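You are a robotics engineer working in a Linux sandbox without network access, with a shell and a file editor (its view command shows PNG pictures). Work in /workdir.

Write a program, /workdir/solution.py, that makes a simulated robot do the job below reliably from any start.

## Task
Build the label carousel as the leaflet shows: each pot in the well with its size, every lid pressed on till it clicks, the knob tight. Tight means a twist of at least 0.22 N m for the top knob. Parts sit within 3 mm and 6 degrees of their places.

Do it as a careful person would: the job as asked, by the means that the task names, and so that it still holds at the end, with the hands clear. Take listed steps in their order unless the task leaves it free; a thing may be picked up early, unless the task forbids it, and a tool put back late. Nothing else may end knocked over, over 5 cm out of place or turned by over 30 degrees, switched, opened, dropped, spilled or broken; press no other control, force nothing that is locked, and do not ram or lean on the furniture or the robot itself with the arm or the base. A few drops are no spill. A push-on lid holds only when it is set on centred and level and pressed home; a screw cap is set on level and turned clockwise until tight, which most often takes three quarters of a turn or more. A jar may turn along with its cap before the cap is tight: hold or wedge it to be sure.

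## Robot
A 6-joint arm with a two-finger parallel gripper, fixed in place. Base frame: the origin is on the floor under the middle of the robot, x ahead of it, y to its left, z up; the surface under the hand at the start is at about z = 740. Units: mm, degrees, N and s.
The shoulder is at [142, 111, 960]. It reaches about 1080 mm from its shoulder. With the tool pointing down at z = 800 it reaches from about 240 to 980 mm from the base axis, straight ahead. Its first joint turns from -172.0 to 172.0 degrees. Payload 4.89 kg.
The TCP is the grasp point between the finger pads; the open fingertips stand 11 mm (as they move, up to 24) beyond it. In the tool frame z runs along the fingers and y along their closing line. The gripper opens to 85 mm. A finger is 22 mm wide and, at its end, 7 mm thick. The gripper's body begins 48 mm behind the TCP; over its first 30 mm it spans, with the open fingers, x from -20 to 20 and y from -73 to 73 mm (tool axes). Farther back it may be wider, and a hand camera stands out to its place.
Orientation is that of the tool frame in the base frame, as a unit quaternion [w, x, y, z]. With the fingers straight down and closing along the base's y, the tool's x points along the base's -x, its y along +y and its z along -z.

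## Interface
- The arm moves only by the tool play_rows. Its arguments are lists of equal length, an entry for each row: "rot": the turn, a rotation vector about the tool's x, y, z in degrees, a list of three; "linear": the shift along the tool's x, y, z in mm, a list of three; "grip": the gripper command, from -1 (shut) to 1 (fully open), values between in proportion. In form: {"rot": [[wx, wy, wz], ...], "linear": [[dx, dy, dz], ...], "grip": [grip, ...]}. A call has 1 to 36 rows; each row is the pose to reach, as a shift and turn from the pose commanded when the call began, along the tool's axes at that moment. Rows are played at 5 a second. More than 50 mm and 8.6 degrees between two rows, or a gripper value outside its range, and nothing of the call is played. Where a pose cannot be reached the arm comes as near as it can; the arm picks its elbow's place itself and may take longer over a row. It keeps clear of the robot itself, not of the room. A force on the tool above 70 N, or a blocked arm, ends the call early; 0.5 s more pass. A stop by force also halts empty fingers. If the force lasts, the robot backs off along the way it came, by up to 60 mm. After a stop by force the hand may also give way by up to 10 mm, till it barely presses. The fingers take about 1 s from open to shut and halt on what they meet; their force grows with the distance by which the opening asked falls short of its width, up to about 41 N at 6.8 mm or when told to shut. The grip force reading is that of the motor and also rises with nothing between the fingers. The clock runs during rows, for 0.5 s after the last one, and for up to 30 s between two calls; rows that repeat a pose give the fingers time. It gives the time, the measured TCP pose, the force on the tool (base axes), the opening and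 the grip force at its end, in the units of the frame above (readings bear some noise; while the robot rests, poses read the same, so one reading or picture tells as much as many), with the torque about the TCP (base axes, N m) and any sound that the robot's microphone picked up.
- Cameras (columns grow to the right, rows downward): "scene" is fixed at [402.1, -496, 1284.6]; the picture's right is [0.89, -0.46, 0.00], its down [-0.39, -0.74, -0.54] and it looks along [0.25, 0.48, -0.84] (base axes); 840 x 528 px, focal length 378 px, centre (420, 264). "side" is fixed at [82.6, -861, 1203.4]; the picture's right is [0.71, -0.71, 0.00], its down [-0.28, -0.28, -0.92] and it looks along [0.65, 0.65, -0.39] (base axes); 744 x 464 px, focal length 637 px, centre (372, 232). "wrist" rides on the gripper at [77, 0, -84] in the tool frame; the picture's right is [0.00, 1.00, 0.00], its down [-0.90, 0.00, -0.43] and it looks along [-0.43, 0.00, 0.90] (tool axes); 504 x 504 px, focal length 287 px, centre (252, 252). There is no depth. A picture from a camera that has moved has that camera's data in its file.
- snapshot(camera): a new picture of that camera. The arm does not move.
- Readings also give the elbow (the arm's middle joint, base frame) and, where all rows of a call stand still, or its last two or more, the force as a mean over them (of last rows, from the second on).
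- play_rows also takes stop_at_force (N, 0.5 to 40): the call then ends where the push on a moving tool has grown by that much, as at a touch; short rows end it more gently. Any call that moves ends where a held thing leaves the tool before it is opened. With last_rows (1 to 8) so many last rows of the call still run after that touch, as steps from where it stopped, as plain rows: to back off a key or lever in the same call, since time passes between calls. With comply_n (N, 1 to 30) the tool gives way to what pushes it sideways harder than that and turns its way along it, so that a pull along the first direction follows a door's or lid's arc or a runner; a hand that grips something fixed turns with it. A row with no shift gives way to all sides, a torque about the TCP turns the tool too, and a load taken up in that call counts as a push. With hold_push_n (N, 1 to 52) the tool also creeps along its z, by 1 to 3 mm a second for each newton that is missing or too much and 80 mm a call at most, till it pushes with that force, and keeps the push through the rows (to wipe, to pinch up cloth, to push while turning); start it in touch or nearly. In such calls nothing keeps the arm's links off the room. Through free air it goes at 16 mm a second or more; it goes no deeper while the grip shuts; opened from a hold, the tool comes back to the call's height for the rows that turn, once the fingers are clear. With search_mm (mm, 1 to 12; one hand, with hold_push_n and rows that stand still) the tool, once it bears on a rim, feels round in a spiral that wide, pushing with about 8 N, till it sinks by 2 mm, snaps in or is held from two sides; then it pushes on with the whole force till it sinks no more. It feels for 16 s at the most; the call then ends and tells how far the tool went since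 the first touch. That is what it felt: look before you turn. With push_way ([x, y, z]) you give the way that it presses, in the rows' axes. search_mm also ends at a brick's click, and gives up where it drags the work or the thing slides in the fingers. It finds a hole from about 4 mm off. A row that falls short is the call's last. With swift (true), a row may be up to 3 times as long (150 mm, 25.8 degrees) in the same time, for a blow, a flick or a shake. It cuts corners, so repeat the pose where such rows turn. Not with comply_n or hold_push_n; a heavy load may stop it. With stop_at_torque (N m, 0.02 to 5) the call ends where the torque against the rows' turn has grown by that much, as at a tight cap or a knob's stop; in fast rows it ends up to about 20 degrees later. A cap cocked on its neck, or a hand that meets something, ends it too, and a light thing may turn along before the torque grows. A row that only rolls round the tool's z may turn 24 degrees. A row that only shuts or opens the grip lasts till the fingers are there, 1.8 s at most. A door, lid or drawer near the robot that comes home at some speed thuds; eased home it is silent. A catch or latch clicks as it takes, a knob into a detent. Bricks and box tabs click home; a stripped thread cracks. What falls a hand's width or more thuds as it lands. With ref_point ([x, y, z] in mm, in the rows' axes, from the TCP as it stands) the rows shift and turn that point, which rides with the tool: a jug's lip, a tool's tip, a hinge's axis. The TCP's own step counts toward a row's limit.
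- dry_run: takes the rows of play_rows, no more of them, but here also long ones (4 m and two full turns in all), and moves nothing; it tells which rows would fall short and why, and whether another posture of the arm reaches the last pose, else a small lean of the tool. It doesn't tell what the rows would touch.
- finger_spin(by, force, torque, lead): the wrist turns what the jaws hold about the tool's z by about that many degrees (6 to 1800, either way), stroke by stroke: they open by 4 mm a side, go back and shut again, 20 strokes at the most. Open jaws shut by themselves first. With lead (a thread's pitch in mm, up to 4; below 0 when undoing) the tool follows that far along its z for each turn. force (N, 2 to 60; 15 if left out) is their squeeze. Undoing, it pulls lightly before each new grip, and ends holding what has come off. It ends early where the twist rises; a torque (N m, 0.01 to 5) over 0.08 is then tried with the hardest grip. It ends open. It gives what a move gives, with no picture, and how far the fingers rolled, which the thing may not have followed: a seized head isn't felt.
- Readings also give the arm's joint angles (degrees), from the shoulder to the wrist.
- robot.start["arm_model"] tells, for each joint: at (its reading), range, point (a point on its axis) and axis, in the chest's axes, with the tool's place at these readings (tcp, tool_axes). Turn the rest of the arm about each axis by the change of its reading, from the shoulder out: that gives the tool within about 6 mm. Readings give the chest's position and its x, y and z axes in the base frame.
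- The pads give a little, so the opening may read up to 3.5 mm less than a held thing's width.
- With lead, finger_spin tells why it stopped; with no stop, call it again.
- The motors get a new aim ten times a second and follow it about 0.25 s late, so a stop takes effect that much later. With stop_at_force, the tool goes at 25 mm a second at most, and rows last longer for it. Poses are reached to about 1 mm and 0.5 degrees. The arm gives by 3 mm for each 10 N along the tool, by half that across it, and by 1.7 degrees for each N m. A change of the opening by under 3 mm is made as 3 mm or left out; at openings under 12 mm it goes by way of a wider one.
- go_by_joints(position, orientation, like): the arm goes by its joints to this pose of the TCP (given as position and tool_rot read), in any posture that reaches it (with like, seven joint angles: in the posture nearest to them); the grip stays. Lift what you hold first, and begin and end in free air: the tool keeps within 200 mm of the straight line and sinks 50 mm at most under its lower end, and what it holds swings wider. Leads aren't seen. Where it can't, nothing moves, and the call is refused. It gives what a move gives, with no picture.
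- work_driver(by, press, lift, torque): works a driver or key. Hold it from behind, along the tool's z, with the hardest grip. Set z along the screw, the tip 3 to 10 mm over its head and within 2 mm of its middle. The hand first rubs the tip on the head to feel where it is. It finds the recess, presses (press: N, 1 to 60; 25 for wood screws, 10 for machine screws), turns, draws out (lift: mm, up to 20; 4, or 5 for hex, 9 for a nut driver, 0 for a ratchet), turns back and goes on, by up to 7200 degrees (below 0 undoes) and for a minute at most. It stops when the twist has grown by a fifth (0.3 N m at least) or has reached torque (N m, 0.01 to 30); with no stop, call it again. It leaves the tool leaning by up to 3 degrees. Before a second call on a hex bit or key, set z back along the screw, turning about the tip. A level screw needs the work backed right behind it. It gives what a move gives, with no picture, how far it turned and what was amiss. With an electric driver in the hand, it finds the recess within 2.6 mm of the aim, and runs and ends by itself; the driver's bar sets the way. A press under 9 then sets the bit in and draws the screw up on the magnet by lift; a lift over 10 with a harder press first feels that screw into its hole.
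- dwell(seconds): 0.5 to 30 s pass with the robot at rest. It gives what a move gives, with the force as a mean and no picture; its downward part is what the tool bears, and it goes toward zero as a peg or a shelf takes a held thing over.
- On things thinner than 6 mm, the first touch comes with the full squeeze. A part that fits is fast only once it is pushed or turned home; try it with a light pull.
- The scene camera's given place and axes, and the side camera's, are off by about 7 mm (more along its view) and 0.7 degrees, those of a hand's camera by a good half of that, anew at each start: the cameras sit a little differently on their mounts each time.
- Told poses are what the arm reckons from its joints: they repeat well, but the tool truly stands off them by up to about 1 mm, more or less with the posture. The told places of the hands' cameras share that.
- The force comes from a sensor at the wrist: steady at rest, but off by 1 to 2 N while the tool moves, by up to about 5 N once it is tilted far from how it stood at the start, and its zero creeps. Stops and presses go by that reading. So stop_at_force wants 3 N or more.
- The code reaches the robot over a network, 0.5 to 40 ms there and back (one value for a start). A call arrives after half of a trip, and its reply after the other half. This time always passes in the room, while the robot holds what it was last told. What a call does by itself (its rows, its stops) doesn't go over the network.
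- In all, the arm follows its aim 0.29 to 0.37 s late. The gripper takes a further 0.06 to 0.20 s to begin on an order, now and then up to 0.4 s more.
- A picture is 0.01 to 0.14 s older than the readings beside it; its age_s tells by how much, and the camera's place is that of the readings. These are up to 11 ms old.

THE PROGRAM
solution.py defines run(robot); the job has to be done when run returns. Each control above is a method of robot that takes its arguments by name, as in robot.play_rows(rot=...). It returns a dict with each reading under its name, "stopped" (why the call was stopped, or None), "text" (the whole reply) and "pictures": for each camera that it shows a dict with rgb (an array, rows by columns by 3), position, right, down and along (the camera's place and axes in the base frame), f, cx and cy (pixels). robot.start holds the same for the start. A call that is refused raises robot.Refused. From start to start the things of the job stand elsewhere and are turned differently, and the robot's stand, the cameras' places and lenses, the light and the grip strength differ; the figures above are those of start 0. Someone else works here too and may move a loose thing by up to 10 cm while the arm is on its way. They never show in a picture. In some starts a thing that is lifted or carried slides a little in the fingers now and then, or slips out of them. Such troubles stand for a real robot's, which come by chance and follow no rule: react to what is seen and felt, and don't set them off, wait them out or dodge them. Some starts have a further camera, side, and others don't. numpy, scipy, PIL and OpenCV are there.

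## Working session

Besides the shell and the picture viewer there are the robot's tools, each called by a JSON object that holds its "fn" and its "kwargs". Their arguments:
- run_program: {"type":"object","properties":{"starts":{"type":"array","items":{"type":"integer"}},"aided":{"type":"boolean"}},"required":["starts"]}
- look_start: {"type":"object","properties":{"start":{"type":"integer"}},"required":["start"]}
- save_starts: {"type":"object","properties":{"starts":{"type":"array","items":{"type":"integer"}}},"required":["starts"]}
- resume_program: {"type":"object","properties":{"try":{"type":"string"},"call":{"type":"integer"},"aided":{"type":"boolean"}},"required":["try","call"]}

Start 0 reads:
clock: 0.0
position: [441.7, -116.4, 1002.1]
tool_rot: [0.0, 0.0, 1.0, -0.001]
wrist_force: [0.0, 0.0, 0.0]
ft_torque: [0.0, 0.0, 0.0]
finger_gap: 85.0
gripper_force: 0.1
joint angles: [-36.6, -12.8, 0.0, 122.2, 109.5, 90.0, -36.6]
elbow: [-11.0, 61.9, 1374.1]
chest position: [-0.0, 0.1, 959.9]
chest axes: [[1.0, 0.0, 0.0], [0.0, 1.0, 0.0], [0.0, 0.0, 1.0]]
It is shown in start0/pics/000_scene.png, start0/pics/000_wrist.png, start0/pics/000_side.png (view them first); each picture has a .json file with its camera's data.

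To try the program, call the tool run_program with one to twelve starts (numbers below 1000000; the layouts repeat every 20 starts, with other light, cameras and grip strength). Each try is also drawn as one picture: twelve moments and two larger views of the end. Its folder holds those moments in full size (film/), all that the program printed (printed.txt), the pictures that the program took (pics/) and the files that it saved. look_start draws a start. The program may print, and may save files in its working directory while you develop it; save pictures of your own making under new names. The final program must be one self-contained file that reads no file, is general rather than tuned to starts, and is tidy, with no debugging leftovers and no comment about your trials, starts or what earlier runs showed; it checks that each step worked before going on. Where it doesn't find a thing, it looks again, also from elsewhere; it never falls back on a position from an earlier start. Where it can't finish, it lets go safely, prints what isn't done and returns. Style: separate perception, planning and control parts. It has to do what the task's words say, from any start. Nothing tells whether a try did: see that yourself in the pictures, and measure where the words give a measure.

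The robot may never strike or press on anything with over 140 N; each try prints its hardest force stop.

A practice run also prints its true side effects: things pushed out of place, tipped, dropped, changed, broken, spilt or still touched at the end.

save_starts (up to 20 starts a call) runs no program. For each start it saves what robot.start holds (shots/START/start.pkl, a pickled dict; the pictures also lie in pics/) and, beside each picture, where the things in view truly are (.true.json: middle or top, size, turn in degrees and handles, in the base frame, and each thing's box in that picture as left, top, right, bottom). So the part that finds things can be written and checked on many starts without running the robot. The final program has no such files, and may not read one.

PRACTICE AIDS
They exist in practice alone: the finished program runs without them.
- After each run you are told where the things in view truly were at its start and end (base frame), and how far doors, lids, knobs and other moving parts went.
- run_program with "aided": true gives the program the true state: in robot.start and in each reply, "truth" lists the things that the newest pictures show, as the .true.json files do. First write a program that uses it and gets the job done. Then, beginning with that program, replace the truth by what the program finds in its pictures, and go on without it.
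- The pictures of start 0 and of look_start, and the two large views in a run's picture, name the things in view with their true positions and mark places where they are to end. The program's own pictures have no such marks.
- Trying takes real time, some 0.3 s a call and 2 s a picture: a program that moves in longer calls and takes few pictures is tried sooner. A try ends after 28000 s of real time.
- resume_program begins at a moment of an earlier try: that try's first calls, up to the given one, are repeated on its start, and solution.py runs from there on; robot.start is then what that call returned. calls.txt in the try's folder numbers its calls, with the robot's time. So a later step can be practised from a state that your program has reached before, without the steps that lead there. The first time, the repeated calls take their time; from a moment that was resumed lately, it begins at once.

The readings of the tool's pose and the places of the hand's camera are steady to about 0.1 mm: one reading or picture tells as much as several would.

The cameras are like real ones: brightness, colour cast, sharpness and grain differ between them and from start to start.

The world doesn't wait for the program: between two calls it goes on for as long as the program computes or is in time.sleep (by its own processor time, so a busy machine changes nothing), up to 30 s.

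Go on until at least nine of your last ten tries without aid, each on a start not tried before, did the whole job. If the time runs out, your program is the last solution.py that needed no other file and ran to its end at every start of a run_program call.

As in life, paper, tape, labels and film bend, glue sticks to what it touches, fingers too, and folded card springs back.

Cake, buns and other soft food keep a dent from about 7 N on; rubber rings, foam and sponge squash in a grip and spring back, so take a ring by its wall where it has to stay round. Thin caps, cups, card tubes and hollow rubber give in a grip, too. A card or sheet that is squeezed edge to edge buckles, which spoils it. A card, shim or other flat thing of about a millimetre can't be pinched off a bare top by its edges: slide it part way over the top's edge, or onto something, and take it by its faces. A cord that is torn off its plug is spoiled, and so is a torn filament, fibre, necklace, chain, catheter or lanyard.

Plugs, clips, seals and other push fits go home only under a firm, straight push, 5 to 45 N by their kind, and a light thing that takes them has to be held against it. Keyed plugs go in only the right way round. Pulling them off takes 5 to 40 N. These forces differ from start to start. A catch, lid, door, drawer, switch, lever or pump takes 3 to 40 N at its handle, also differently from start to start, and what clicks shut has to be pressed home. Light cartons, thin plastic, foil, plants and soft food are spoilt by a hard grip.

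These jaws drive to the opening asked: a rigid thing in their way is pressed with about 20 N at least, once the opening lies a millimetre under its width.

```bash
cd /workdir; ls -laR . | head -50; for f in start0/pics/*.json; do echo $f; cat $f; echo; done; nproc; free -g; python3 -c "import numpy, scipy, cv2, PIL; print(numpy.__version__, scipy.__version__, cv2.__version__, PIL.__version__)"; python3 --version
```

```text
.:
total 16
drwxr-xr-x  4 agent agent 4096 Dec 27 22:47 .
drwxr-xr-x 22 root  root  4096 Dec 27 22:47 ..
drwxr-xr-x  2 agent agent 4096 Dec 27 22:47 pics
drwxr-xr-x  3 agent agent 4096 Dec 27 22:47 start0

./pics:
total 8
drwxr-xr-x 2 agent agent 4096 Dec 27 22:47 .
drwxr-xr-x 4 agent agent 4096 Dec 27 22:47 ..

./start0:
total 12
drwxr-xr-x 3 agent agent 4096 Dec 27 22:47 .
drwxr-xr-x 4 agent agent 4096 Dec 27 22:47 ..
drwxr-xr-x 2 agent agent 4096 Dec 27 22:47 pics

./start0/pics:
total 1396
drwxr-xr-x 2 agent agent   4096 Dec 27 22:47 .
drwxr-xr-x 3 agent agent   4096 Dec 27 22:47 ..
-rw-r--r-- 1 agent agent    197 Jan  1  1970 000_scene.json
-rw-r--r-- 1 agent agent 587870 Jan  1  1970 000_scene.png
-rw-r--r-- 1 agent agent    194 Jan  1  1970 000_side.json
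-rw-r--r-- 1 agent agent 489220 Jan  1  1970 000_side.png
-rw-r--r-- 1 agent agent    193 Jan  1  1970 000_wrist.json
-rw-r--r-- 1 agent agent 326258 Jan  1  1970 000_wrist.png
start0/pics/000_scene.json
{"position": [402.1, -496.0, 1284.6], "right": [0.8864, -0.4629, 0.0], "down": [-0.3883, -0.7436, -0.5443], "along": [0.2519, 0.4825, -0.8389], "f": 378.5, "cx": 420.0, "cy": 264.0, "age_s": 0.135}
start0/pics/000_side.json
{"position": [82.6, -861.0, 1203.4], "right": [0.7072, -0.707, 0.0], "down": [-0.2754, -0.2755, -0.921], "along": [0.6512, 0.6513, -0.3895], "f": 637.4, "cx": 372.0, "cy": 232.0, "age_s": 0.113}
start0/pics/000_wrist.json
{"position": [364.6, -116.6, 1086.1], "right": [0.001, 1.0, -0.0011], "down": [0.903, -0.0005, 0.4296], "along": [0.4296, -0.0015, -0.903], "f": 287.4, "cx": 252.0, "cy": 252.0, "age_s": 0.112}
2
               total        used        free      shared  buff/cache   available
Mem:               3           0           3           0           0           3
Swap:              0           0           0
2.3.5 1.16.1 4.12.0 12.3.0
Python 3.13.15
```

View /workdir/start0/pics/000_scene.png

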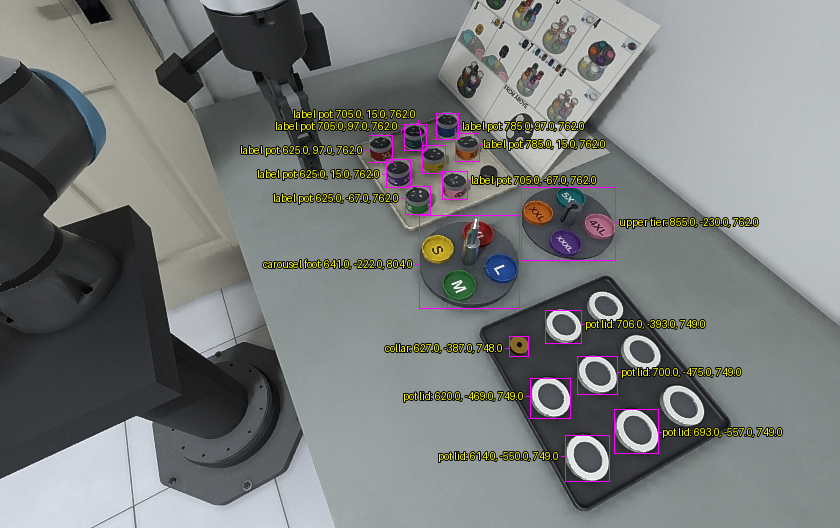

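View /workdir/start0/pics/000_wrist.png

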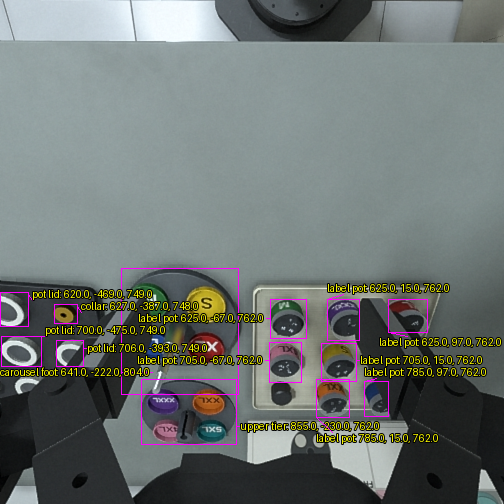

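View /workdir/start0/pics/000_side.png

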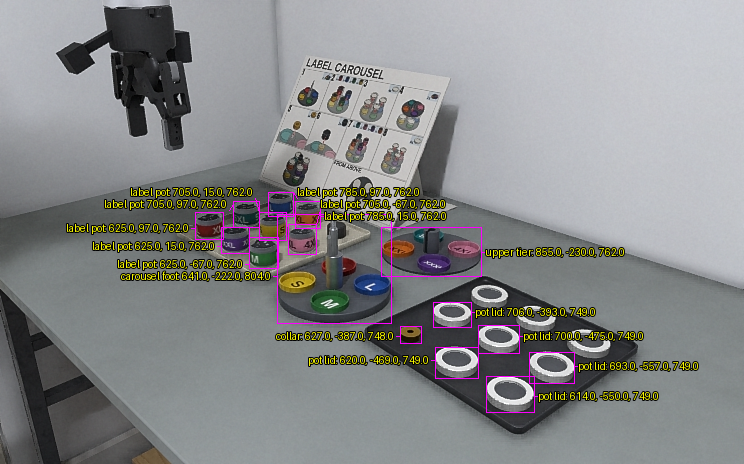

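{"fn": "save_starts", "kwargs": {"starts": [0,1,2,3,4,5,6,7,8,9]}}

```text
shots/0: start.pkl, pics/000_scene.true.json, pics/000_wrist.true.json, pics/000_side.true.json
shots/1: start.pkl, pics/000_scene.true.json, pics/000_wrist.true.json, pics/000_side.true.json
shots/2: start.pkl, pics/000_scene.true.json, pics/000_wrist.true.json, pics/000_side.true.json
shots/3: start.pkl, pics/000_scene.true.json, pics/000_wrist.true.json, pics/000_side.true.json
shots/4: start.pkl, pics/000_scene.true.json, pics/000_wrist.true.json, pics/000_side.true.json
shots/5: start.pkl, pics/000_scene.true.json, pics/000_wrist.true.json, pics/000_side.true.json
shots/6: start.pkl, pics/000_scene.true.json, pics/000_wrist.true.json, pics/000_side.true.json
shots/7: start.pkl, pics/000_scene.true.json, pics/000_wrist.true.json, pics/000_side.true.json
shots/8: start.pkl, pics/000_scene.true.json, pics/000_wrist.true.json, pics/000_side.true.json
shots/9: start.pkl, pics/000_scene.true.json, pics/000_wrist.true.json, pics/000_side.true.json
```

```bash
cd /workdir; ls -la shots/0 shots/0/pics; for f in shots/0/pics/*.true.json; do echo $f; cat $f; echo; done; python3 -c "
import pickle
s=pickle.load(open('shots/0/start.pkl','rb'))
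for k,v in s.items():
    if k=='pictures':
        for c,p in v.items(): print(c,{a:(b if a!='rgb' else b.shape) for a,b in p.items()})
    else: print(k,repr(v)[:3000])
"
```

```text
shots/0:
total 3072
drwxr-xr-x  3 agent agent    4096 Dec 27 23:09 .
drwxr-xr-x 12 agent agent    4096 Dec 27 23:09 ..
drwxr-xr-x  2 agent agent    4096 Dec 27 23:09 pics
-rw-r--r--  1 agent agent 3131322 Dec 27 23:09 start.pkl

shots/0/pics:
total 1408
drwxr-xr-x 2 agent agent   4096 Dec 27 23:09 .
drwxr-xr-x 3 agent agent   4096 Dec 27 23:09 ..
-rw-r--r-- 1 agent agent    197 Jan  1  1970 000_scene.json
-rw-r--r-- 1 agent agent 581961 Jan  1  1970 000_scene.png
-rw-r--r-- 1 agent agent   2716 Jan  1  1970 000_scene.true.json
-rw-r--r-- 1 agent agent    194 Jan  1  1970 000_side.json
-rw-r--r-- 1 agent agent 487809 Jan  1  1970 000_side.png
-rw-r--r-- 1 agent agent   2716 Jan  1  1970 000_side.true.json
-rw-r--r-- 1 agent agent    193 Jan  1  1970 000_wrist.json
-rw-r--r-- 1 agent agent 328009 Jan  1  1970 000_wrist.png
-rw-r--r-- 1 agent agent   2619 Jan  1  1970 000_wrist.true.json
shots/0/pics/000_scene.true.json
{"time_s": 0.0, "things": [{"name": "carousel foot", "centre": [641.0, -222.0, 804.0], "size": [170.0, 170.0, 128.0], "yaw": -94.0, "tilt": 0, "foot_top_z": [740.0, 868.0], "box": [419, 215, 519, 308]}, {"name": "upper tier", "centre": [855.0, -230.0, 762.0], "size": [170.0, 170.0, 44.0], "yaw": -90.0, "tilt": 0, "foot_top_z": [740.0, 784.0], "box": [521, 187, 615, 260]}, {"name": "label pot", "centre": [705.0, 15.0, 762.0], "size": [46.0, 46.0, 36.0], "yaw": -109.0, "tilt": 0, "foot_top_z": [744.0, 780.0], "box": [422, 145, 445, 173]}, {"name": "label pot", "centre": [625.0, -67.0, 762.0], "size": [46.0, 46.0, 36.0], "yaw": -75.0, "tilt": 0, "foot_top_z": [744.0, 780.0], "box":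 [405, 186, 430, 214]}, {"name": "label pot", "centre": [785.0, 97.0, 762.0], "size": [46.0, 46.0, 36.0], "yaw": -90.0, "tilt": 0, "foot_top_z": [744.0, 780.0], "box": [436, 113, 458, 139]}, {"name": "label pot", "centre": [625.0, 97.0, 762.0], "size": [46.0, 46.0, 36.0], "yaw": -108.0, "tilt": 0, "foot_top_z": [744.0, 780.0], "box": [369, 135, 392, 162]}, {"name": "label pot", "centre": [785.0, 15.0, 762.0], "size": [46.0, 46.0, 36.0], "yaw": -94.0, "tilt": 0, "foot_top_z": [744.0, 780.0], "box": [455, 133, 479, 161]}, {"name": "label pot", "centre": [625.0, 15.0, 762.0], "size": [46.0, 46.0, 36.0], "yaw": -75.0, "tilt": 0, "foot_top_z": [744.0, 780.0], "box": [386, 159, 410, 187]}, {"name": "label pot", "centre": [705.0, -67.0, 762.0], "size": [46.0, 46.0, 36.0], "yaw": -106.0, "tilt": 0, "foot_top_z": [744.0, 780.0], "box": [442, 171, 467, 199]}, {"name": "label pot", "centre": [705.0, 97.0, 762.0], "size": [46.0, 46.0, 36.0], "yaw": -67.0, "tilt": 0, "foot_top_z": [744.0, 780.0], "box": [404, 124, 426, 150]}, {"name": "collar", "centre": [627.0, -387.0, 748.0], "size": [27.0, 27.0, 9.0], "yaw": -95.0, "tilt": 0, "foot_top_z": [744.0, 753.0], "box": [509, 336, 528, 356]}, {"name": "pot lid", "centre": [620.0, -469.0, 749.0], "size": [53.0, 53.0, 10.0], "yaw": 175.0, "tilt": 0, "foot_top_z": [744.0, 754.0], "box": [530, 378, 570, 418]}, {"name": "pot lid", "centre": [614.0, -550.0, 749.0], "size": [53.0, 53.0, 10.0], "yaw": 175.0, "tilt": 0, "foot_top_z": [744.0, 754.0], "box": [565, 435, 609, 481]}, {"name": "pot lid", "centre": [706.0, -393.0, 749.0], "size": [53.0, 53.0, 10.0], "yaw": 175.0, "tilt": 0, "foot_top_z": [744.0, 754.0], "box": [545, 310, 581, 343]}, {"name": "pot lid", "centre": [700.0, -475.0, 749.0], "size": [53.0, 53.0, 10.0], "yaw": 175.0, "tilt": 0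, "foot_top_z": [744.0, 754.0], "box": [577, 356, 617, 394]}, {"name": "pot lid", "centre": [693.0, -557.0, 749.0], "size": [53.0, 53.0, 10.0], "yaw": 175.0, "tilt": 0, "foot_top_z": [744.0, 754.0], "box": [614, 409, 658, 453]}]}
shots/0/pics/000_side.true.json
{"time_s": 0.0, "things": [{"name": "carousel foot", "centre": [641.0, -222.0, 804.0], "size": [170.0, 170.0, 128.0], "yaw": -94.0, "tilt": 0, "foot_top_z": [740.0, 868.0], "box": [277, 214, 391, 323]}, {"name": "upper tier", "centre": [855.0, -230.0, 762.0], "size": [170.0, 170.0, 44.0], "yaw": -90.0, "tilt": 0, "foot_top_z": [740.0, 784.0], "box": [381, 227, 481, 276]}, {"name": "label pot", "centre": [705.0, 15.0, 762.0], "size": [46.0, 46.0, 36.0], "yaw": -109.0, "tilt": 0, "foot_top_z": [744.0, 780.0], "box": [259, 212, 286, 240]}, {"name": "label pot", "centre": [625.0, -67.0, 762.0], "size": [46.0, 46.0, 36.0], "yaw": -75.0, "tilt": 0, "foot_top_z": [744.0, 780.0], "box": [249, 237, 278, 268]}, {"name": "label pot", "centre": [785.0, 97.0, 762.0], "size": [46.0, 46.0, 36.0], "yaw": -90.0, "tilt": 0, "foot_top_z": [744.0, 780.0], "box": [268, 192, 293, 216]}, {"name": "label pot", "centre": [625.0, 97.0, 762.0], "size": [46.0, 46.0, 36.0], "yaw": -108.0, "tilt": 0, "foot_top_z": [744.0, 780.0], "box": [195, 212, 223, 239]}, {"name": "label pot", "centre": [785.0, 15.0, 762.0], "size": [46.0, 46.0, 36.0], "yaw": -94.0, "tilt": 0, "foot_top_z": [744.0, 780.0], "box": [295, 201, 320, 228]}, {"name": "label pot", "centre": [625.0, 15.0, 762.0], "size": [46.0, 46.0, 36.0], "yaw": -75.0, "tilt": 0, "foot_top_z": [744.0, 780.0], "box": [221, 227, 249, 253]}, {"name": "label pot", "centre": [705.0, -67.0, 762.0], "size": [46.0, 46.0, 36.0], "yaw": -106.0, "tilt": 0, "foot_top_z": [744.0, 780.0], "box": [288, 224, 316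, 254]}, {"name": "label pot", "centre": [705.0, 97.0, 762.0], "size": [46.0, 46.0, 36.0], "yaw": -67.0, "tilt": 0, "foot_top_z": [744.0, 780.0], "box": [233, 201, 259, 227]}, {"name": "collar", "centre": [627.0, -387.0, 748.0], "size": [27.0, 27.0, 9.0], "yaw": -95.0, "tilt": 0, "foot_top_z": [744.0, 753.0], "box": [400, 326, 421, 343]}, {"name": "pot lid", "centre": [620.0, -469.0, 749.0], "size": [53.0, 53.0, 10.0], "yaw": 175.0, "tilt": 0, "foot_top_z": [744.0, 754.0], "box": [435, 347, 478, 378]}, {"name": "pot lid", "centre": [614.0, -550.0, 749.0], "size": [53.0, 53.0, 10.0], "yaw": 175.0, "tilt": 0, "foot_top_z": [744.0, 754.0], "box": [486, 376, 534, 412]}, {"name": "pot lid", "centre": [706.0, -393.0, 749.0], "size": [53.0, 53.0, 10.0], "yaw": 175.0, "tilt": 0, "foot_top_z": [744.0, 754.0], "box": [433, 302, 471, 327]}, {"name": "pot lid", "centre": [700.0, -475.0, 749.0], "size": [53.0, 53.0, 10.0], "yaw": 175.0, "tilt": 0, "foot_top_z": [744.0, 754.0], "box": [478, 325, 519, 353]}, {"name": "pot lid", "centre": [693.0, -557.0, 749.0], "size": [53.0, 53.0, 10.0], "yaw": 175.0, "tilt": 0, "foot_top_z": [744.0, 754.0], "box": [529, 352, 574, 383]}]}
shots/0/pics/000_wrist.true.json
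{"time_s": 0.0, "things": [{"name": "carousel foot", "centre": [641.0, -222.0, 804.0], "size": [170.0, 170.0, 128.0], "yaw": -94.0, "tilt": 0, "foot_top_z": [740.0, 868.0], "box": [121, 268, 238, 394]}, {"name": "upper tier", "centre": [855.0, -230.0, 762.0], "size": [170.0, 170.0, 44.0], "yaw": -90.0, "tilt": 0, "foot_top_z": [740.0, 784.0], "box": [141, 379, 236, 444]}, {"name": "label pot", "centre": [705.0, 15.0, 762.0], "size": [46.0, 46.0, 36.0], "yaw": -109.0, "tilt": 0, "foot_top_z": [744.0, 780.0], "box": [321, 343, 356, 381]}, {"name": "label pot", "centre": [625.0, -67.0, 762.0], "size": [46.0, 46.0, 36.0], "yaw": -75.0, "tilt": 0, "foot_top_z": [744.0, 780.0], "box": [270, 299, 306, 338]}, {"name": "label pot", "centre": [785.0, 97.0, 762.0], "size": [46.0, 46.0, 36.0], "yaw": -90.0, "tilt": 0, "foot_top_z": [744.0, 780.0], "box": [364, 381, 388, 416]}, {"name": "label pot", "centre": [625.0, 97.0, 762.0], "size": [46.0, 46.0, 36.0], "yaw": -108.0, "tilt": 0, "foot_top_z": [744.0, 780.0], "box": [388, 299, 427, 332]}, {"name": "label pot", "centre": [785.0, 15.0, 762.0], "size": [46.0, 46.0, 36.0], "yaw": -94.0, "tilt": 0, "foot_top_z": [744.0, 780.0], "box": [316, 379, 349, 417]}, {"name": "label pot", "centre": [625.0, 15.0, 762.0], "size": [46.0, 46.0, 36.0], "yaw": -75.0, "tilt": 0, "foot_top_z": [744.0, 780.0], "box": [327, 299, 359, 340]}, {"name": "label pot", "centre": [705.0, -67.0, 762.0], "size": [46.0, 46.0, 36.0], "yaw": -106.0, "tilt": 0, "foot_top_z": [744.0, 780.0], "box": [269, 342, 301, 382]}, {"name": "label pot", "centre": [705.0, 97.0, 762.0], "size": [46.0, 46.0, 36.0], "yaw": -67.0, "tilt": 0, "foot_top_z": [744.0, 780.0]}, {"name": "collar", "centre": [627.0, -387.0, 748.0], "size": [27.0, 27.0, 9.0], "yaw": -95.0, "tilt": 0, "foot_top_z":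 [744.0, 753.0], "box": [54, 304, 77, 323]}, {"name": "pot lid", "centre": [620.0, -469.0, 749.0], "size": [53.0, 53.0, 10.0], "yaw": 175.0, "tilt": 0, "foot_top_z": [744.0, 754.0], "box": [0, 292, 28, 326]}, {"name": "pot lid", "centre": [614.0, -550.0, 749.0], "size": [53.0, 53.0, 10.0], "yaw": 175.0, "tilt": 0, "foot_top_z": [744.0, 754.0]}, {"name": "pot lid", "centre": [706.0, -393.0, 749.0], "size": [53.0, 53.0, 10.0], "yaw": 175.0, "tilt": 0, "foot_top_z": [744.0, 754.0], "box": [56, 340, 83, 366]}, {"name": "pot lid", "centre": [700.0, -475.0, 749.0], "size": [53.0, 53.0, 10.0], "yaw": 175.0, "tilt": 0, "foot_top_z": [744.0, 754.0], "box": [1, 336, 41, 366]}, {"name": "pot lid", "centre": [693.0, -557.0, 749.0], "size": [53.0, 53.0, 10.0], "yaw": 175.0, "tilt": 0, "foot_top_z": [744.0, 754.0]}]}
stopped None
text 'clock: 0.0\nposition: [441.7, -116.4, 1002.1]\ntool_rot: [0.0, 0.0, 1.0, -0.001]\nwrist_force: [0.0, 0.0, 0.0]\nft_torque: [0.0, 0.0, 0.0]\nfinger_gap: 85.0\ngripper_force: 0.1\njoint angles: [-36.6, -12.8, 0.0, 122.2, 109.5, 90.0, -36.6]\nelbow: [-11.0, 61.9, 1374.1]\nchest position: [-0.0, 0.1, 959.9]\nchest axes: [[1.0, 0.0, 0.0], [0.0, 1.0, 0.0], [0.0, 0.0, 1.0]]'
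clock 0.0
position [441.7, -116.4, 1002.1]
tool_rot [0.0, 0.0, 1.0, -0.001]
wrist_force [0.0, 0.0, 0.0]
ft_torque [0.0, 0.0, 0.0]
finger_gap 85.0
gripper_force 0.1
joint angles [-36.6, -12.8, 0.0, 122.2, 109.5, 90.0, -36.6]
elbow [-11.0, 61.9, 1374.1]
chest position [-0.0, 0.1, 959.9]
chest axes [[1.0, 0.0, 0.0], [0.0, 1.0, 0.0], [0.0, 0.0, 1.0]]
scene {'position': array([ 402.1, -496. , 1284.6]), 'right': array([ 0.8864, -0.4629,  0.    ]), 'down': array([-0.3883, -0.7436, -0.5443]), 'along': array([ 0.2519,  0.4825, -0.8389]), 'f': 378.5, 'cx': 420.0, 'cy': 264.0, 'age_s': 0.135, 'rgb': (528, 840, 3)}
wrist {'position': array([ 364.6, -116.6, 1086.1]), 'right': array([ 0.001 ,  1.    , -0.0011]), 'down': array([ 9.030e-01, -5.000e-04,  4.296e-01]), 'along': array([ 0.4296, -0.0015, -0.903 ]), 'f': 287.4, 'cx': 252.0, 'cy': 252.0, 'age_s': 0.112, 'rgb': (504, 504, 3)}
side {'position': array([  82.6, -861. , 1203.4]), 'right': array([ 0.7072, -0.707 ,  0.    ]), 'down': array([-0.2754, -0.2755, -0.921 ]), 'along': array([ 0.6512,  0.6513, -0.3895]), 'f': 637.4, 'cx': 372.0, 'cy': 232.0, 'age_s': 0.113, 'rgb': (464, 744, 3)}
arm_model {'at': [-36.58, -12.76, 0.0, 122.2, 109.49, 90.03, -36.55], 'range': [[-170.0, 170.0], [-95.0, 112.0], [0.0, 0.0], [2.0, 164.0], [-66.0, 273.0], [-170.0, 170.0], [-175.0, 175.0]], 'point': [[60.0, 0.0, 0.0], [142.2, 110.8, 0.0], [142.2, 110.8, 0.0], [-11.2, 61.6, 414.5], [285.6, -158.7, 284.0], [361.3, -56.7, 284.0], [441.6, -116.4, 184.1]], 'axis': [[0.0, 0.0, 1.0], [0.5959, 0.803, 0.0], [0.0, 0.0, 0.0], [0.5959, 0.803, 0.0], [-0.5959, -0.803, 0.0], [-0.803, 0.5959, -0.0009], [0.0004, -0.0009, -1.0]], 'slides': [False, False, False, False, False, False, False], 'tcp': [441.7, -116.5, 42.1], 'tool_axes': [[-1.0, 0.0004, -0.0004], [0.0004, 1.0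, -0.0009], [0.0004, -0.0009, -1.0]]}
```

{"fn": "save_starts", "kwargs": {"starts": [10,11,12,13,14,15,16,17,18,19]}}

```text
shots/10: start.pkl, pics/000_scene.true.json, pics/000_wrist.true.json, pics/000_side.true.json
shots/11: start.pkl, pics/000_scene.true.json, pics/000_wrist.true.json, pics/000_side.true.json
shots/12: start.pkl, pics/000_scene.true.json, pics/000_wrist.true.json, pics/000_side.true.json
shots/13: start.pkl, pics/000_scene.true.json, pics/000_wrist.true.json, pics/000_side.true.json
shots/14: start.pkl, pics/000_scene.true.json, pics/000_wrist.true.json, pics/000_side.true.json
shots/15: start.pkl, pics/000_scene.true.json, pics/000_wrist.true.json, pics/000_side.true.json
shots/16: start.pkl, pics/000_scene.true.json, pics/000_wrist.true.json, pics/000_side.true.json
shots/17: start.pkl, pics/000_scene.true.json, pics/000_wrist.true.json, pics/000_side.true.json
shots/18: start.pkl, pics/000_scene.true.json, pics/000_wrist.true.json, pics/000_side.true.json
shots/19: start.pkl, pics/000_scene.true.json, pics/000_wrist.true.json, pics/000_side.true.json
```

```bash
cd /workdir; mkdir -p tmp; cat > tmp/montage.py <<'E'
import pickle, numpy as np, cv2, json
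for grp in range(5):
    ims=[]
    for s in range(grp*4,grp*4+4):
        st=pickle.load(open(f'shots/{s}/start.pkl','rb'))
        p=st['pictures']['scene']; im=p['rgb'].copy()
        cv2.putText(im,str(s),(10,30),0,1,(255,255,0),2)
        ims.append(im)
        print(s, st['position'], st['tool_rot'], st['chest position'], [(c,p['rgb'].shape[:2],p['f'],p['position'].tolist()) for c,p in st['pictures'].items()])
    H=max(i.shape[0] for i in ims);W=max(i.shape[1] for i in ims)
    ims=[cv2.copyMakeBorder(i,0,H-i.shape[0],0,W-i.shape[1],0) for i in ims]
    m=np.vstack([np.hstack(ims[:2]),np.hstack(ims[2:])])
    cv2.imwrite(f'tmp/m{grp}.png',m[...,::-1])
E
python3 tmp/montage.py
```

```text
0 [441.7, -116.4, 1002.1] [0.0, 0.0, 1.0, -0.001] [-0.0, 0.1, 959.9] [('scene', (528, 840), 378.5, [402.1, -496.0, 1284.6]), ('wrist', (504, 504), 287.4, [364.6, -116.6, 1086.1]), ('side', (464, 744), 637.4, [82.6, -861.0, 1203.4])]
1 [132.8, -459.0, 1065.7] [0.0, 0.0, 1.0, 0.0] [0.0, 0.0, 960.0] [('scene', (528, 840), 297.3, [398.9, -497.8, 1443.8]), ('wrist', (504, 504), 287.4, [55.7, -458.9, 1149.7]), ('side', (464, 744), 610.0, [134.2, -1076.3, 1291.6])]
2 [558.5, 44.9, 1020.5] [0.0, 0.0, 1.0, 0.0] [0.1, -0.0, 959.9] [('scene', (528, 840), 360.3, [225.1, -496.6, 1286.2]), ('wrist', (504, 504), 287.4, [482.2, 44.9, 1104.5]), ('side', (464, 744), 637.4, [10.6, -972.4, 1201.4])]
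3 [453.2, -200.4, 1021.3] [0.0, 0.0, 1.0, 0.0] [0.0, 0.1, 960.1] [('scene', (528, 840), 316.1, [402.0, -645.7, 1284.9]), ('wrist', (504, 504), 287.4, [375.9, -199.8, 1105.5]), ('side', (464, 744), 637.4, [-72.5, -1260.1, 1192.9])]
4 [511.4, -336.0, 1002.4] [0.0, 0.0, 1.0, 0.0] [-0.3, -0.1, 960.0] [('scene', (528, 840), 356.9, [226.6, -499.0, 1286.8]), ('wrist', (504, 504), 287.4, [434.5, -336.1, 1086.3]), ('side', (464, 744), 612.7, [220.7, -1008.4, 1191.1])]
5 [71.7, 629.8, 1071.1] [0.0, 0.0, 1.0, 0.0] [-0.0, -0.2, 960.0] [('scene', (528, 840), 340.2, [220.5, 647.8, 1443.7]), ('wrist', (504, 504), 287.4, [-4.7, 630.4, 1154.9]), ('side', (464, 744), 637.4, [1411.0, -20.2, 1374.9])]
6 [478.0, -214.3, 1026.7] [-0.001, -0.001, 1.0, -0.001] [0.2, -0.0, 959.8] [('scene', (528, 840), 281.5, [405.2, -648.1, 1285.5]), ('wrist', (504, 504), 287.4, [400.7, -214.4, 1110.6]), ('side', (464, 744), 637.4, [-182.5, -1255.1, 1288.6])]
7 [537.8, 157.3, 1002.0] [-0.001, 0.0, 1.0, 0.002] [-0.2, -0.1, 960.1] [('scene', (528, 840), 348.6, [53.5, 499.1, 1444.3]), ('wrist', (504, 504), 287.4, [460.8, 157.8, 1086.1]), ('side', (464, 744), 584.8, [1037.1, 87.5, 1258.3])]
8 [3.8, 619.2, 1082.1] [0.0, 0.0, 1.0, 0.0] [-0.0, -0.1, 960.3] [('scene', (528, 840), 284.5, [50.8, 653.7, 1444.3]), ('wrist', (504, 504), 287.4, [-73.6, 619.0, 1166.2]), ('side', (464, 744), 637.4, [1116.1, 27.0, 1128.3])]
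9 [294.5, -532.6, 1008.8] [0.0, 0.0, 1.0, 0.0] [-0.2, -0.1, 959.9] [('scene', (528, 840), 326.8, [401.2, -647.5, 1283.9]), ('wrist', (504, 504), 287.4, [217.3, -532.3, 1092.8]), ('side', (464, 744), 575.2, [174.4, -1055.5, 1300.1])]
10 [265.8, 579.9, 988.9] [0.001, 0.002, 1.0, 0.0] [-0.0, 0.1, 959.9] [('scene', (528, 840), 339.9, [216.9, -642.6, 1290.0]), ('wrist', (504, 504), 287.4, [188.5, 579.9, 1073.0]), ('side', (464, 744), 637.4, [1071.3, -56.2, 1123.6])]
11 [512.0, 228.8, 991.8] [0.0, 0.0, 1.0, 0.0] [0.1, 0.1, 960.0] [('scene', (528, 840), 318.5, [225.9, -497.3, 1446.6]), ('wrist', (504, 504), 287.4, [434.8, 229.4, 1076.1]), ('side', (464, 744), 582.0, [269.2, -944.0, 1163.4])]
12 [134.7, -472.3, 1090.9] [0.0, 0.0, 1.0, 0.0] [-0.1, -0.1, 960.0] [('scene', (528, 840), 397.1, [222.3, -645.9, 1444.9]), ('wrist', (504, 504), 287.4, [57.5, -472.4, 1175.3]), ('side', (464, 744), 605.0, [269.0, -1195.4, 1245.2])]
13 [274.6, -466.7, 1015.2] [0.0, 0.0, 1.0, 0.0] [0.2, 0.0, 960.0] [('scene', (528, 840), 322.3, [401.3, -647.3, 1444.0]), ('wrist', (504, 504), 287.4, [197.7, -466.0, 1099.3]), ('side', (464, 744), 575.5, [202.8, -1090.6, 1301.0])]
14 [334.6, -508.3, 1007.1] [0.0, 0.0, 1.0, 0.0] [-0.1, 0.1, 959.9] [('scene', (528, 840), 420.7, [402.7, -646.5, 1284.7]), ('wrist', (504, 504), 287.4, [257.3, -508.1, 1091.3]), ('side', (464, 744), 597.9, [157.3, -1019.9, 1162.7])]
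15 [417.4, -172.4, 1086.2] [0.0, 0.0, 1.0, -0.001] [-0.0, -0.1, 960.0] [('scene', (528, 840), 295.4, [399.8, -494.7, 1285.3]), ('wrist', (504, 504), 287.4, [340.8, -172.4, 1170.1]), ('side', (464, 744), 637.4, [-9.9, -696.2, 1113.7])]
16 [488.3, -145.1, 1084.7] [0.0, 0.0, 1.0, -0.001] [-0.1, -0.1, 959.8] [('scene', (528, 840), 371.4, [225.5, -500.3, 1445.5]), ('wrist', (504, 504), 287.4, [412.1, -144.6, 1168.8]), ('side', (464, 744), 637.4, [-181.3, -1217.4, 1218.0])]
17 [539.1, 151.6, 1069.8] [-0.001, 0.0, 1.0, 0.001] [-0.0, -0.1, 959.9] [('scene', (528, 840), 293.3, [221.4, 646.6, 1444.2]), ('wrist', (504, 504), 287.4, [462.1, 151.4, 1153.9]), ('side', (464, 744), 560.1, [1061.9, 150.1, 1286.9])]
18 [530.3, 307.1, 999.1] [0.0, -0.001, 1.0, 0.0] [-0.2, 0.0, 960.0] [('scene', (528, 840), 378.5, [403.5, -645.5, 1445.7]), ('wrist', (504, 504), 287.4, [452.9, 307.2, 1082.9]), ('side', (464, 744), 637.4, [30.5, -788.7, 1239.5])]
19 [331.0, 478.9, 987.1] [0.0, 0.0, 1.0, 0.0] [-0.0, 0.0, 960.0] [('scene', (528, 840), 366.5, [221.9, 649.4, 1283.6]), ('wrist', (504, 504), 287.4, [253.6, 478.8, 1071.1]), ('side', (464, 744), 624.9, [1127.8, 96.2, 1109.6])]
```

View /workdir/tmp/m0.png

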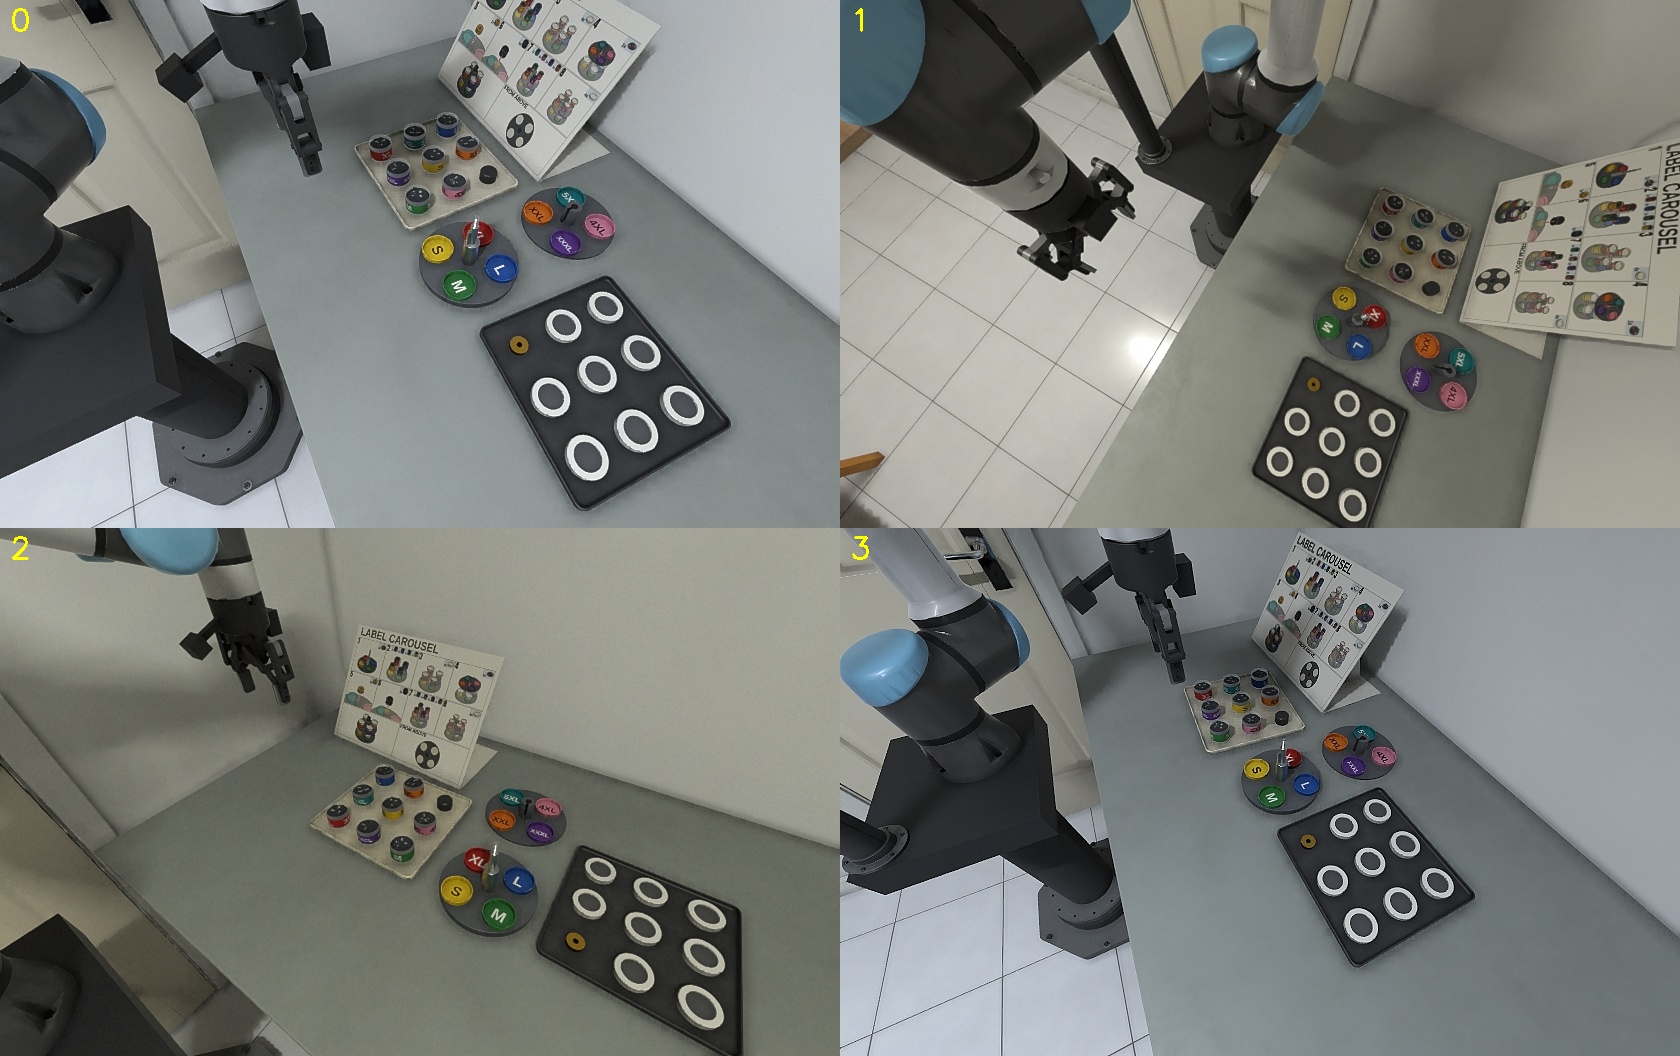

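View /workdir/tmp/m1.png

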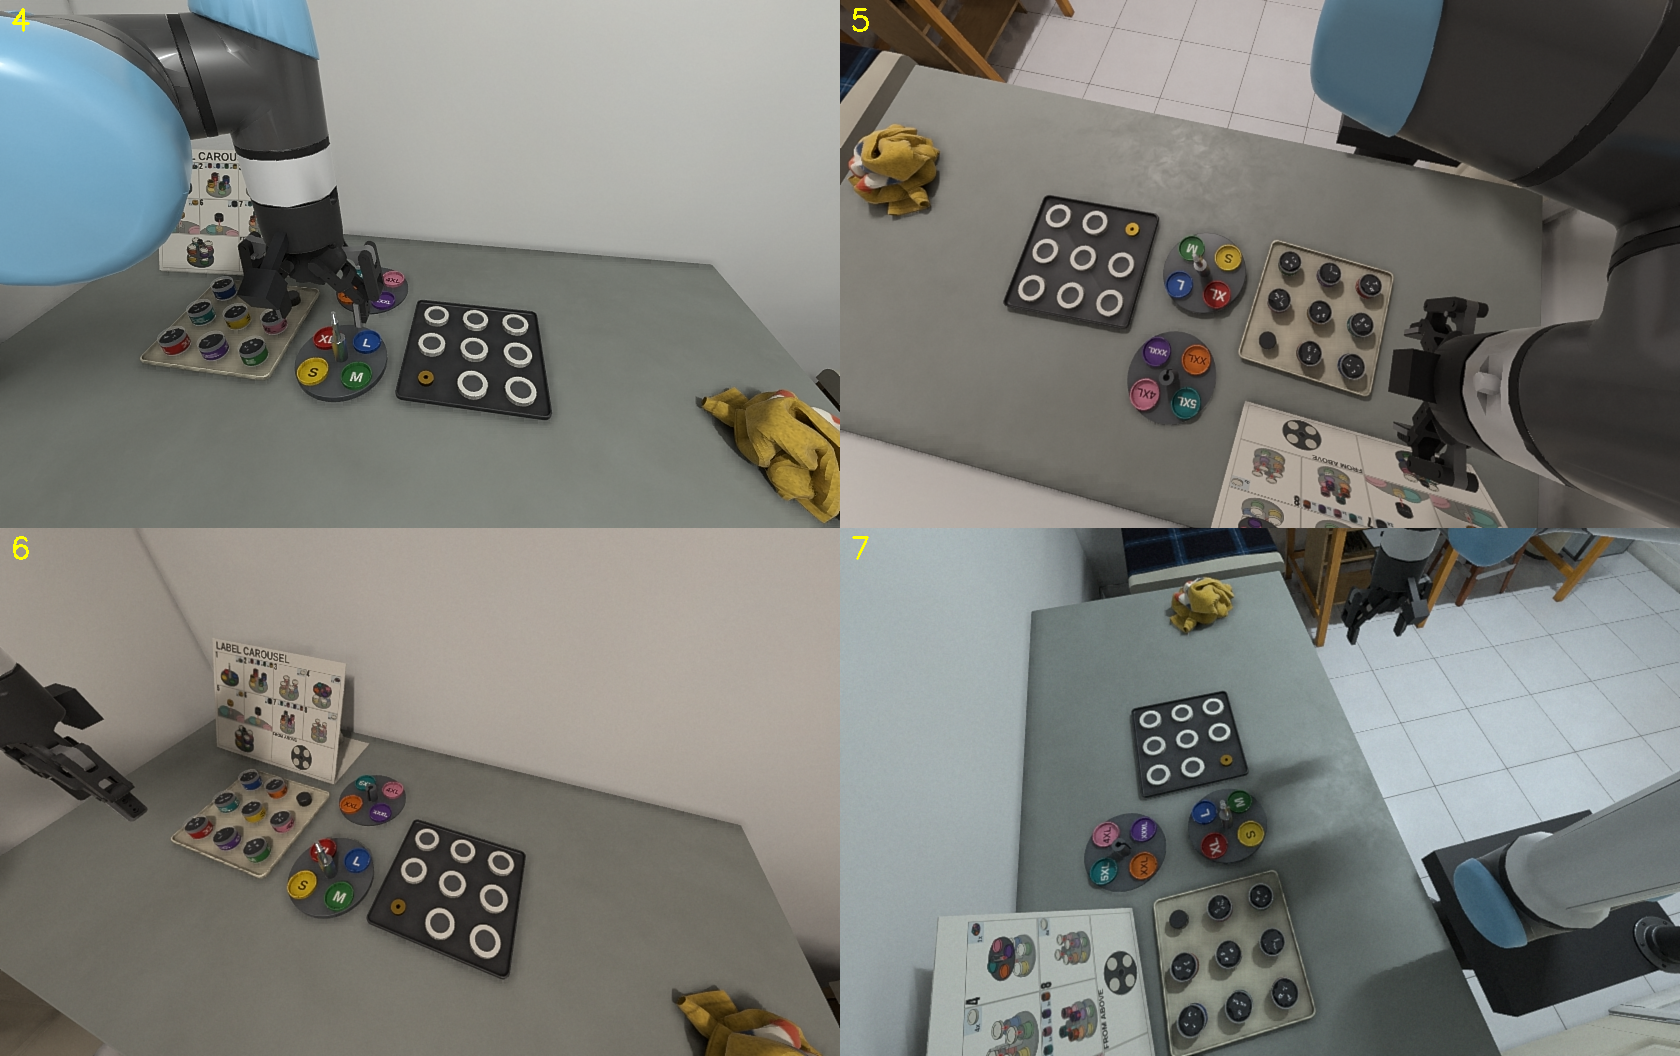

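View /workdir/tmp/m2.png

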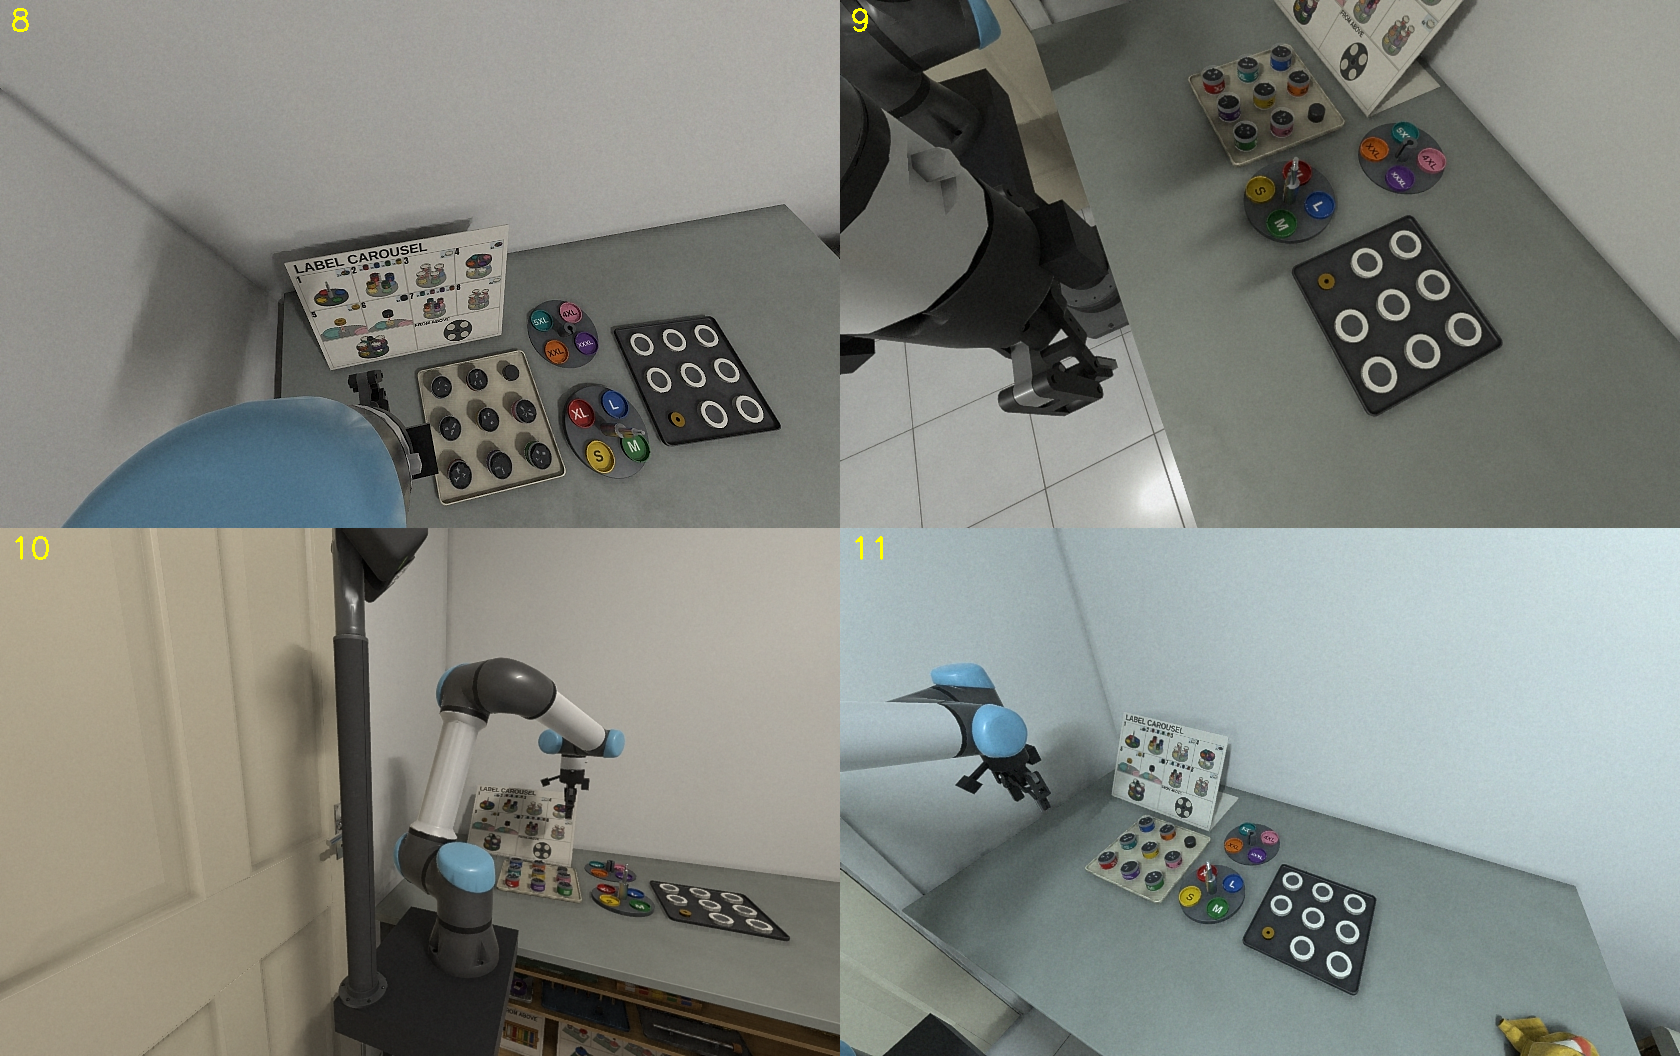

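```bash
cd /workdir; python3 - <<'E'
import json
for s in range(20):
    t=json.load(open(f'shots/{s}/pics/000_scene.true.json'))['things']
    print(s, ' | '.join(f"{x['name'][:5]}{x['centre'][0]:.0f},{x['centre'][1]:.0f},{x['foot_top_z'][0]:.0f} y{x['yaw']:.0f}" for i,x in enumerate(t) if i in(0,1,2,3,4,5,10,11,12)), len(t))
E
```

```text
0 carou641,-222,740 y-94 | upper855,-230,740 y-90 | label705,15,744 y-109 | label625,-67,744 y-75 | label785,97,744 y-90 | label625,97,744 y-108 | colla627,-387,744 y-95 | pot l620,-469,744 y175 | pot l614,-550,744 y175 16
1 carou545,-331,740 y-95 | upper762,-334,740 y-86 | label605,-85,744 y-109 | label525,-167,744 y-75 | label685,-3,744 y-90 | label525,-3,744 y-108 | colla525,-493,744 y-90 | pot l525,-575,744 y180 | pot l525,-657,744 y180 16
2 carou591,-388,740 y-92 | upper805,-376,740 y-83 | label655,-135,744 y-109 | label575,-217,744 y-75 | label735,-53,744 y-90 | label575,-53,744 y-108 | colla575,-543,744 y-90 | pot l575,-625,744 y180 | pot l575,-707,744 y180 16
3 carou613,-287,740 y-92 | upper819,-285,740 y-94 | label630,-31,744 y-114 | label543,-105,744 y-80 | label717,44,744 y-95 | label557,58,744 y-113 | colla591,-443,744 y-90 | pot l591,-525,744 y-180 | pot l592,-607,744 y-180 16
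4 carou644,-281,740 y-88 | upper860,-281,740 y-94 | label705,-35,744 y-109 | label625,-117,744 y-75 | label785,47,744 y-90 | label625,47,744 y-108 | colla625,-443,744 y-90 | pot l625,-525,744 y180 | pot l625,-607,744 y180 16
5 carou375,503,740 y-2 | upper382,715,740 y2 | label132,534,744 y-22 | label209,449,744 y11 | label55,619,744 y-4 | label45,459,744 y-22 | colla550,449,744 y3 | pot l632,453,744 y-87 | pot l714,456,744 y-87 16
6 carou588,-390,740 y-86 | upper806,-370,740 y-88 | label655,-135,744 y-109 | label575,-217,744 y-75 | label735,-53,744 y-90 | label575,-53,744 y-108 | colla575,-543,744 y-90 | pot l575,-625,744 y180 | pot l575,-707,744 y180 16
7 carou335,506,740 y4 | upper334,726,740 y-6 | label85,555,744 y-19 | label167,475,744 y15 | label3,635,744 y0 | label3,475,744 y-18 | colla493,475,744 y0 | pot l575,475,744 y-90 | pot l657,475,744 y-90 16
8 carou427,539,740 y2 | upper429,751,740 y4 | label185,605,744 y-19 | label267,525,744 y15 | label103,685,744 y0 | label103,525,744 y-18 | colla587,527,744 y-4 | pot l669,521,744 y-94 | pot l750,516,744 y-94 16
9 carou591,-375,740 y-87 | upper841,-379,740 y-84 | label655,-135,744 y-109 | label575,-217,744 y-75 | label735,-53,744 y-90 | label575,-53,744 y-108 | colla575,-543,744 y-90 | pot l575,-625,744 y180 | pot l575,-707,744 y180 16
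10 carou437,496,740 y1 | upper430,725,740 y1 | label186,553,744 y-17 | label271,476,744 y17 | label102,630,744 y2 | label107,470,744 y-16 | colla593,475,744 y0 | pot l675,475,744 y-90 | pot l757,475,744 y-90 16
11 carou617,-167,740 y-90 | upper820,-181,740 y-93 | label655,65,744 y-109 | label575,-17,744 y-75 | label735,147,744 y-90 | label575,147,744 y-108 | colla575,-343,744 y-90 | pot l575,-425,744 y180 | pot l575,-507,744 y180 16
12 carou539,-387,740 y-87 | upper756,-375,740 y-91 | label605,-135,744 y-109 | label525,-217,744 y-75 | label685,-53,744 y-90 | label525,-53,744 y-108 | colla525,-543,744 y-90 | pot l525,-625,744 y180 | pot l525,-707,744 y180 16
13 carou604,-375,740 y-93 | upper811,-383,740 y-90 | label655,-135,744 y-109 | label575,-217,744 y-75 | label735,-53,744 y-90 | label575,-53,744 y-108 | colla575,-543,744 y-90 | pot l575,-625,744 y180 | pot l575,-707,744 y180 16
14 carou558,-279,740 y-89 | upper789,-285,740 y-84 | label605,-35,744 y-109 | label525,-117,744 y-75 | label685,47,744 y-90 | label525,47,744 y-108 | colla525,-443,744 y-90 | pot l525,-525,744 y180 | pot l525,-607,744 y180 16
15 carou660,-141,740 y-91 | upper855,-130,740 y-90 | label671,130,744 y-123 | label573,71,744 y-90 | label769,189,744 y-104 | label614,229,744 y-123 | colla625,-293,744 y-90 | pot l625,-375,744 y180 | pot l625,-457,744 y180 16
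16 carou605,-330,740 y-90 | upper835,-331,740 y-88 | label645,-86,744 y-112 | label560,-162,744 y-79 | label729,-9,744 y-93 | label570,1,744 y-112 | colla575,-493,744 y-90 | pot l575,-575,744 y180 | pot l575,-657,744 y180 16
17 carou330,487,740 y3 | upper329,719,740 y-1 | label87,529,744 y-18 | label170,450,744 y15 | label4,608,744 y1 | label6,448,744 y-17 | colla493,475,744 y0 | pot l575,475,744 y-90 | pot l657,475,744 y-90 16
18 carou608,-192,740 y-88 | upper827,-183,740 y-87 | label655,65,744 y-109 | label575,-17,744 y-75 | label735,147,744 y-90 | label575,147,744 y-108 | colla575,-343,744 y-90 | pot l575,-425,744 y180 | pot l575,-507,744 y180 16
19 carou380,505,740 y0 | upper369,703,740 y0 | label135,555,744 y-19 | label217,475,744 y15 | label53,635,744 y0 | label53,475,744 y-18 | colla537,496,744 y-3 | pot l619,491,744 y-93 | pot l701,487,744 y-93 16
```

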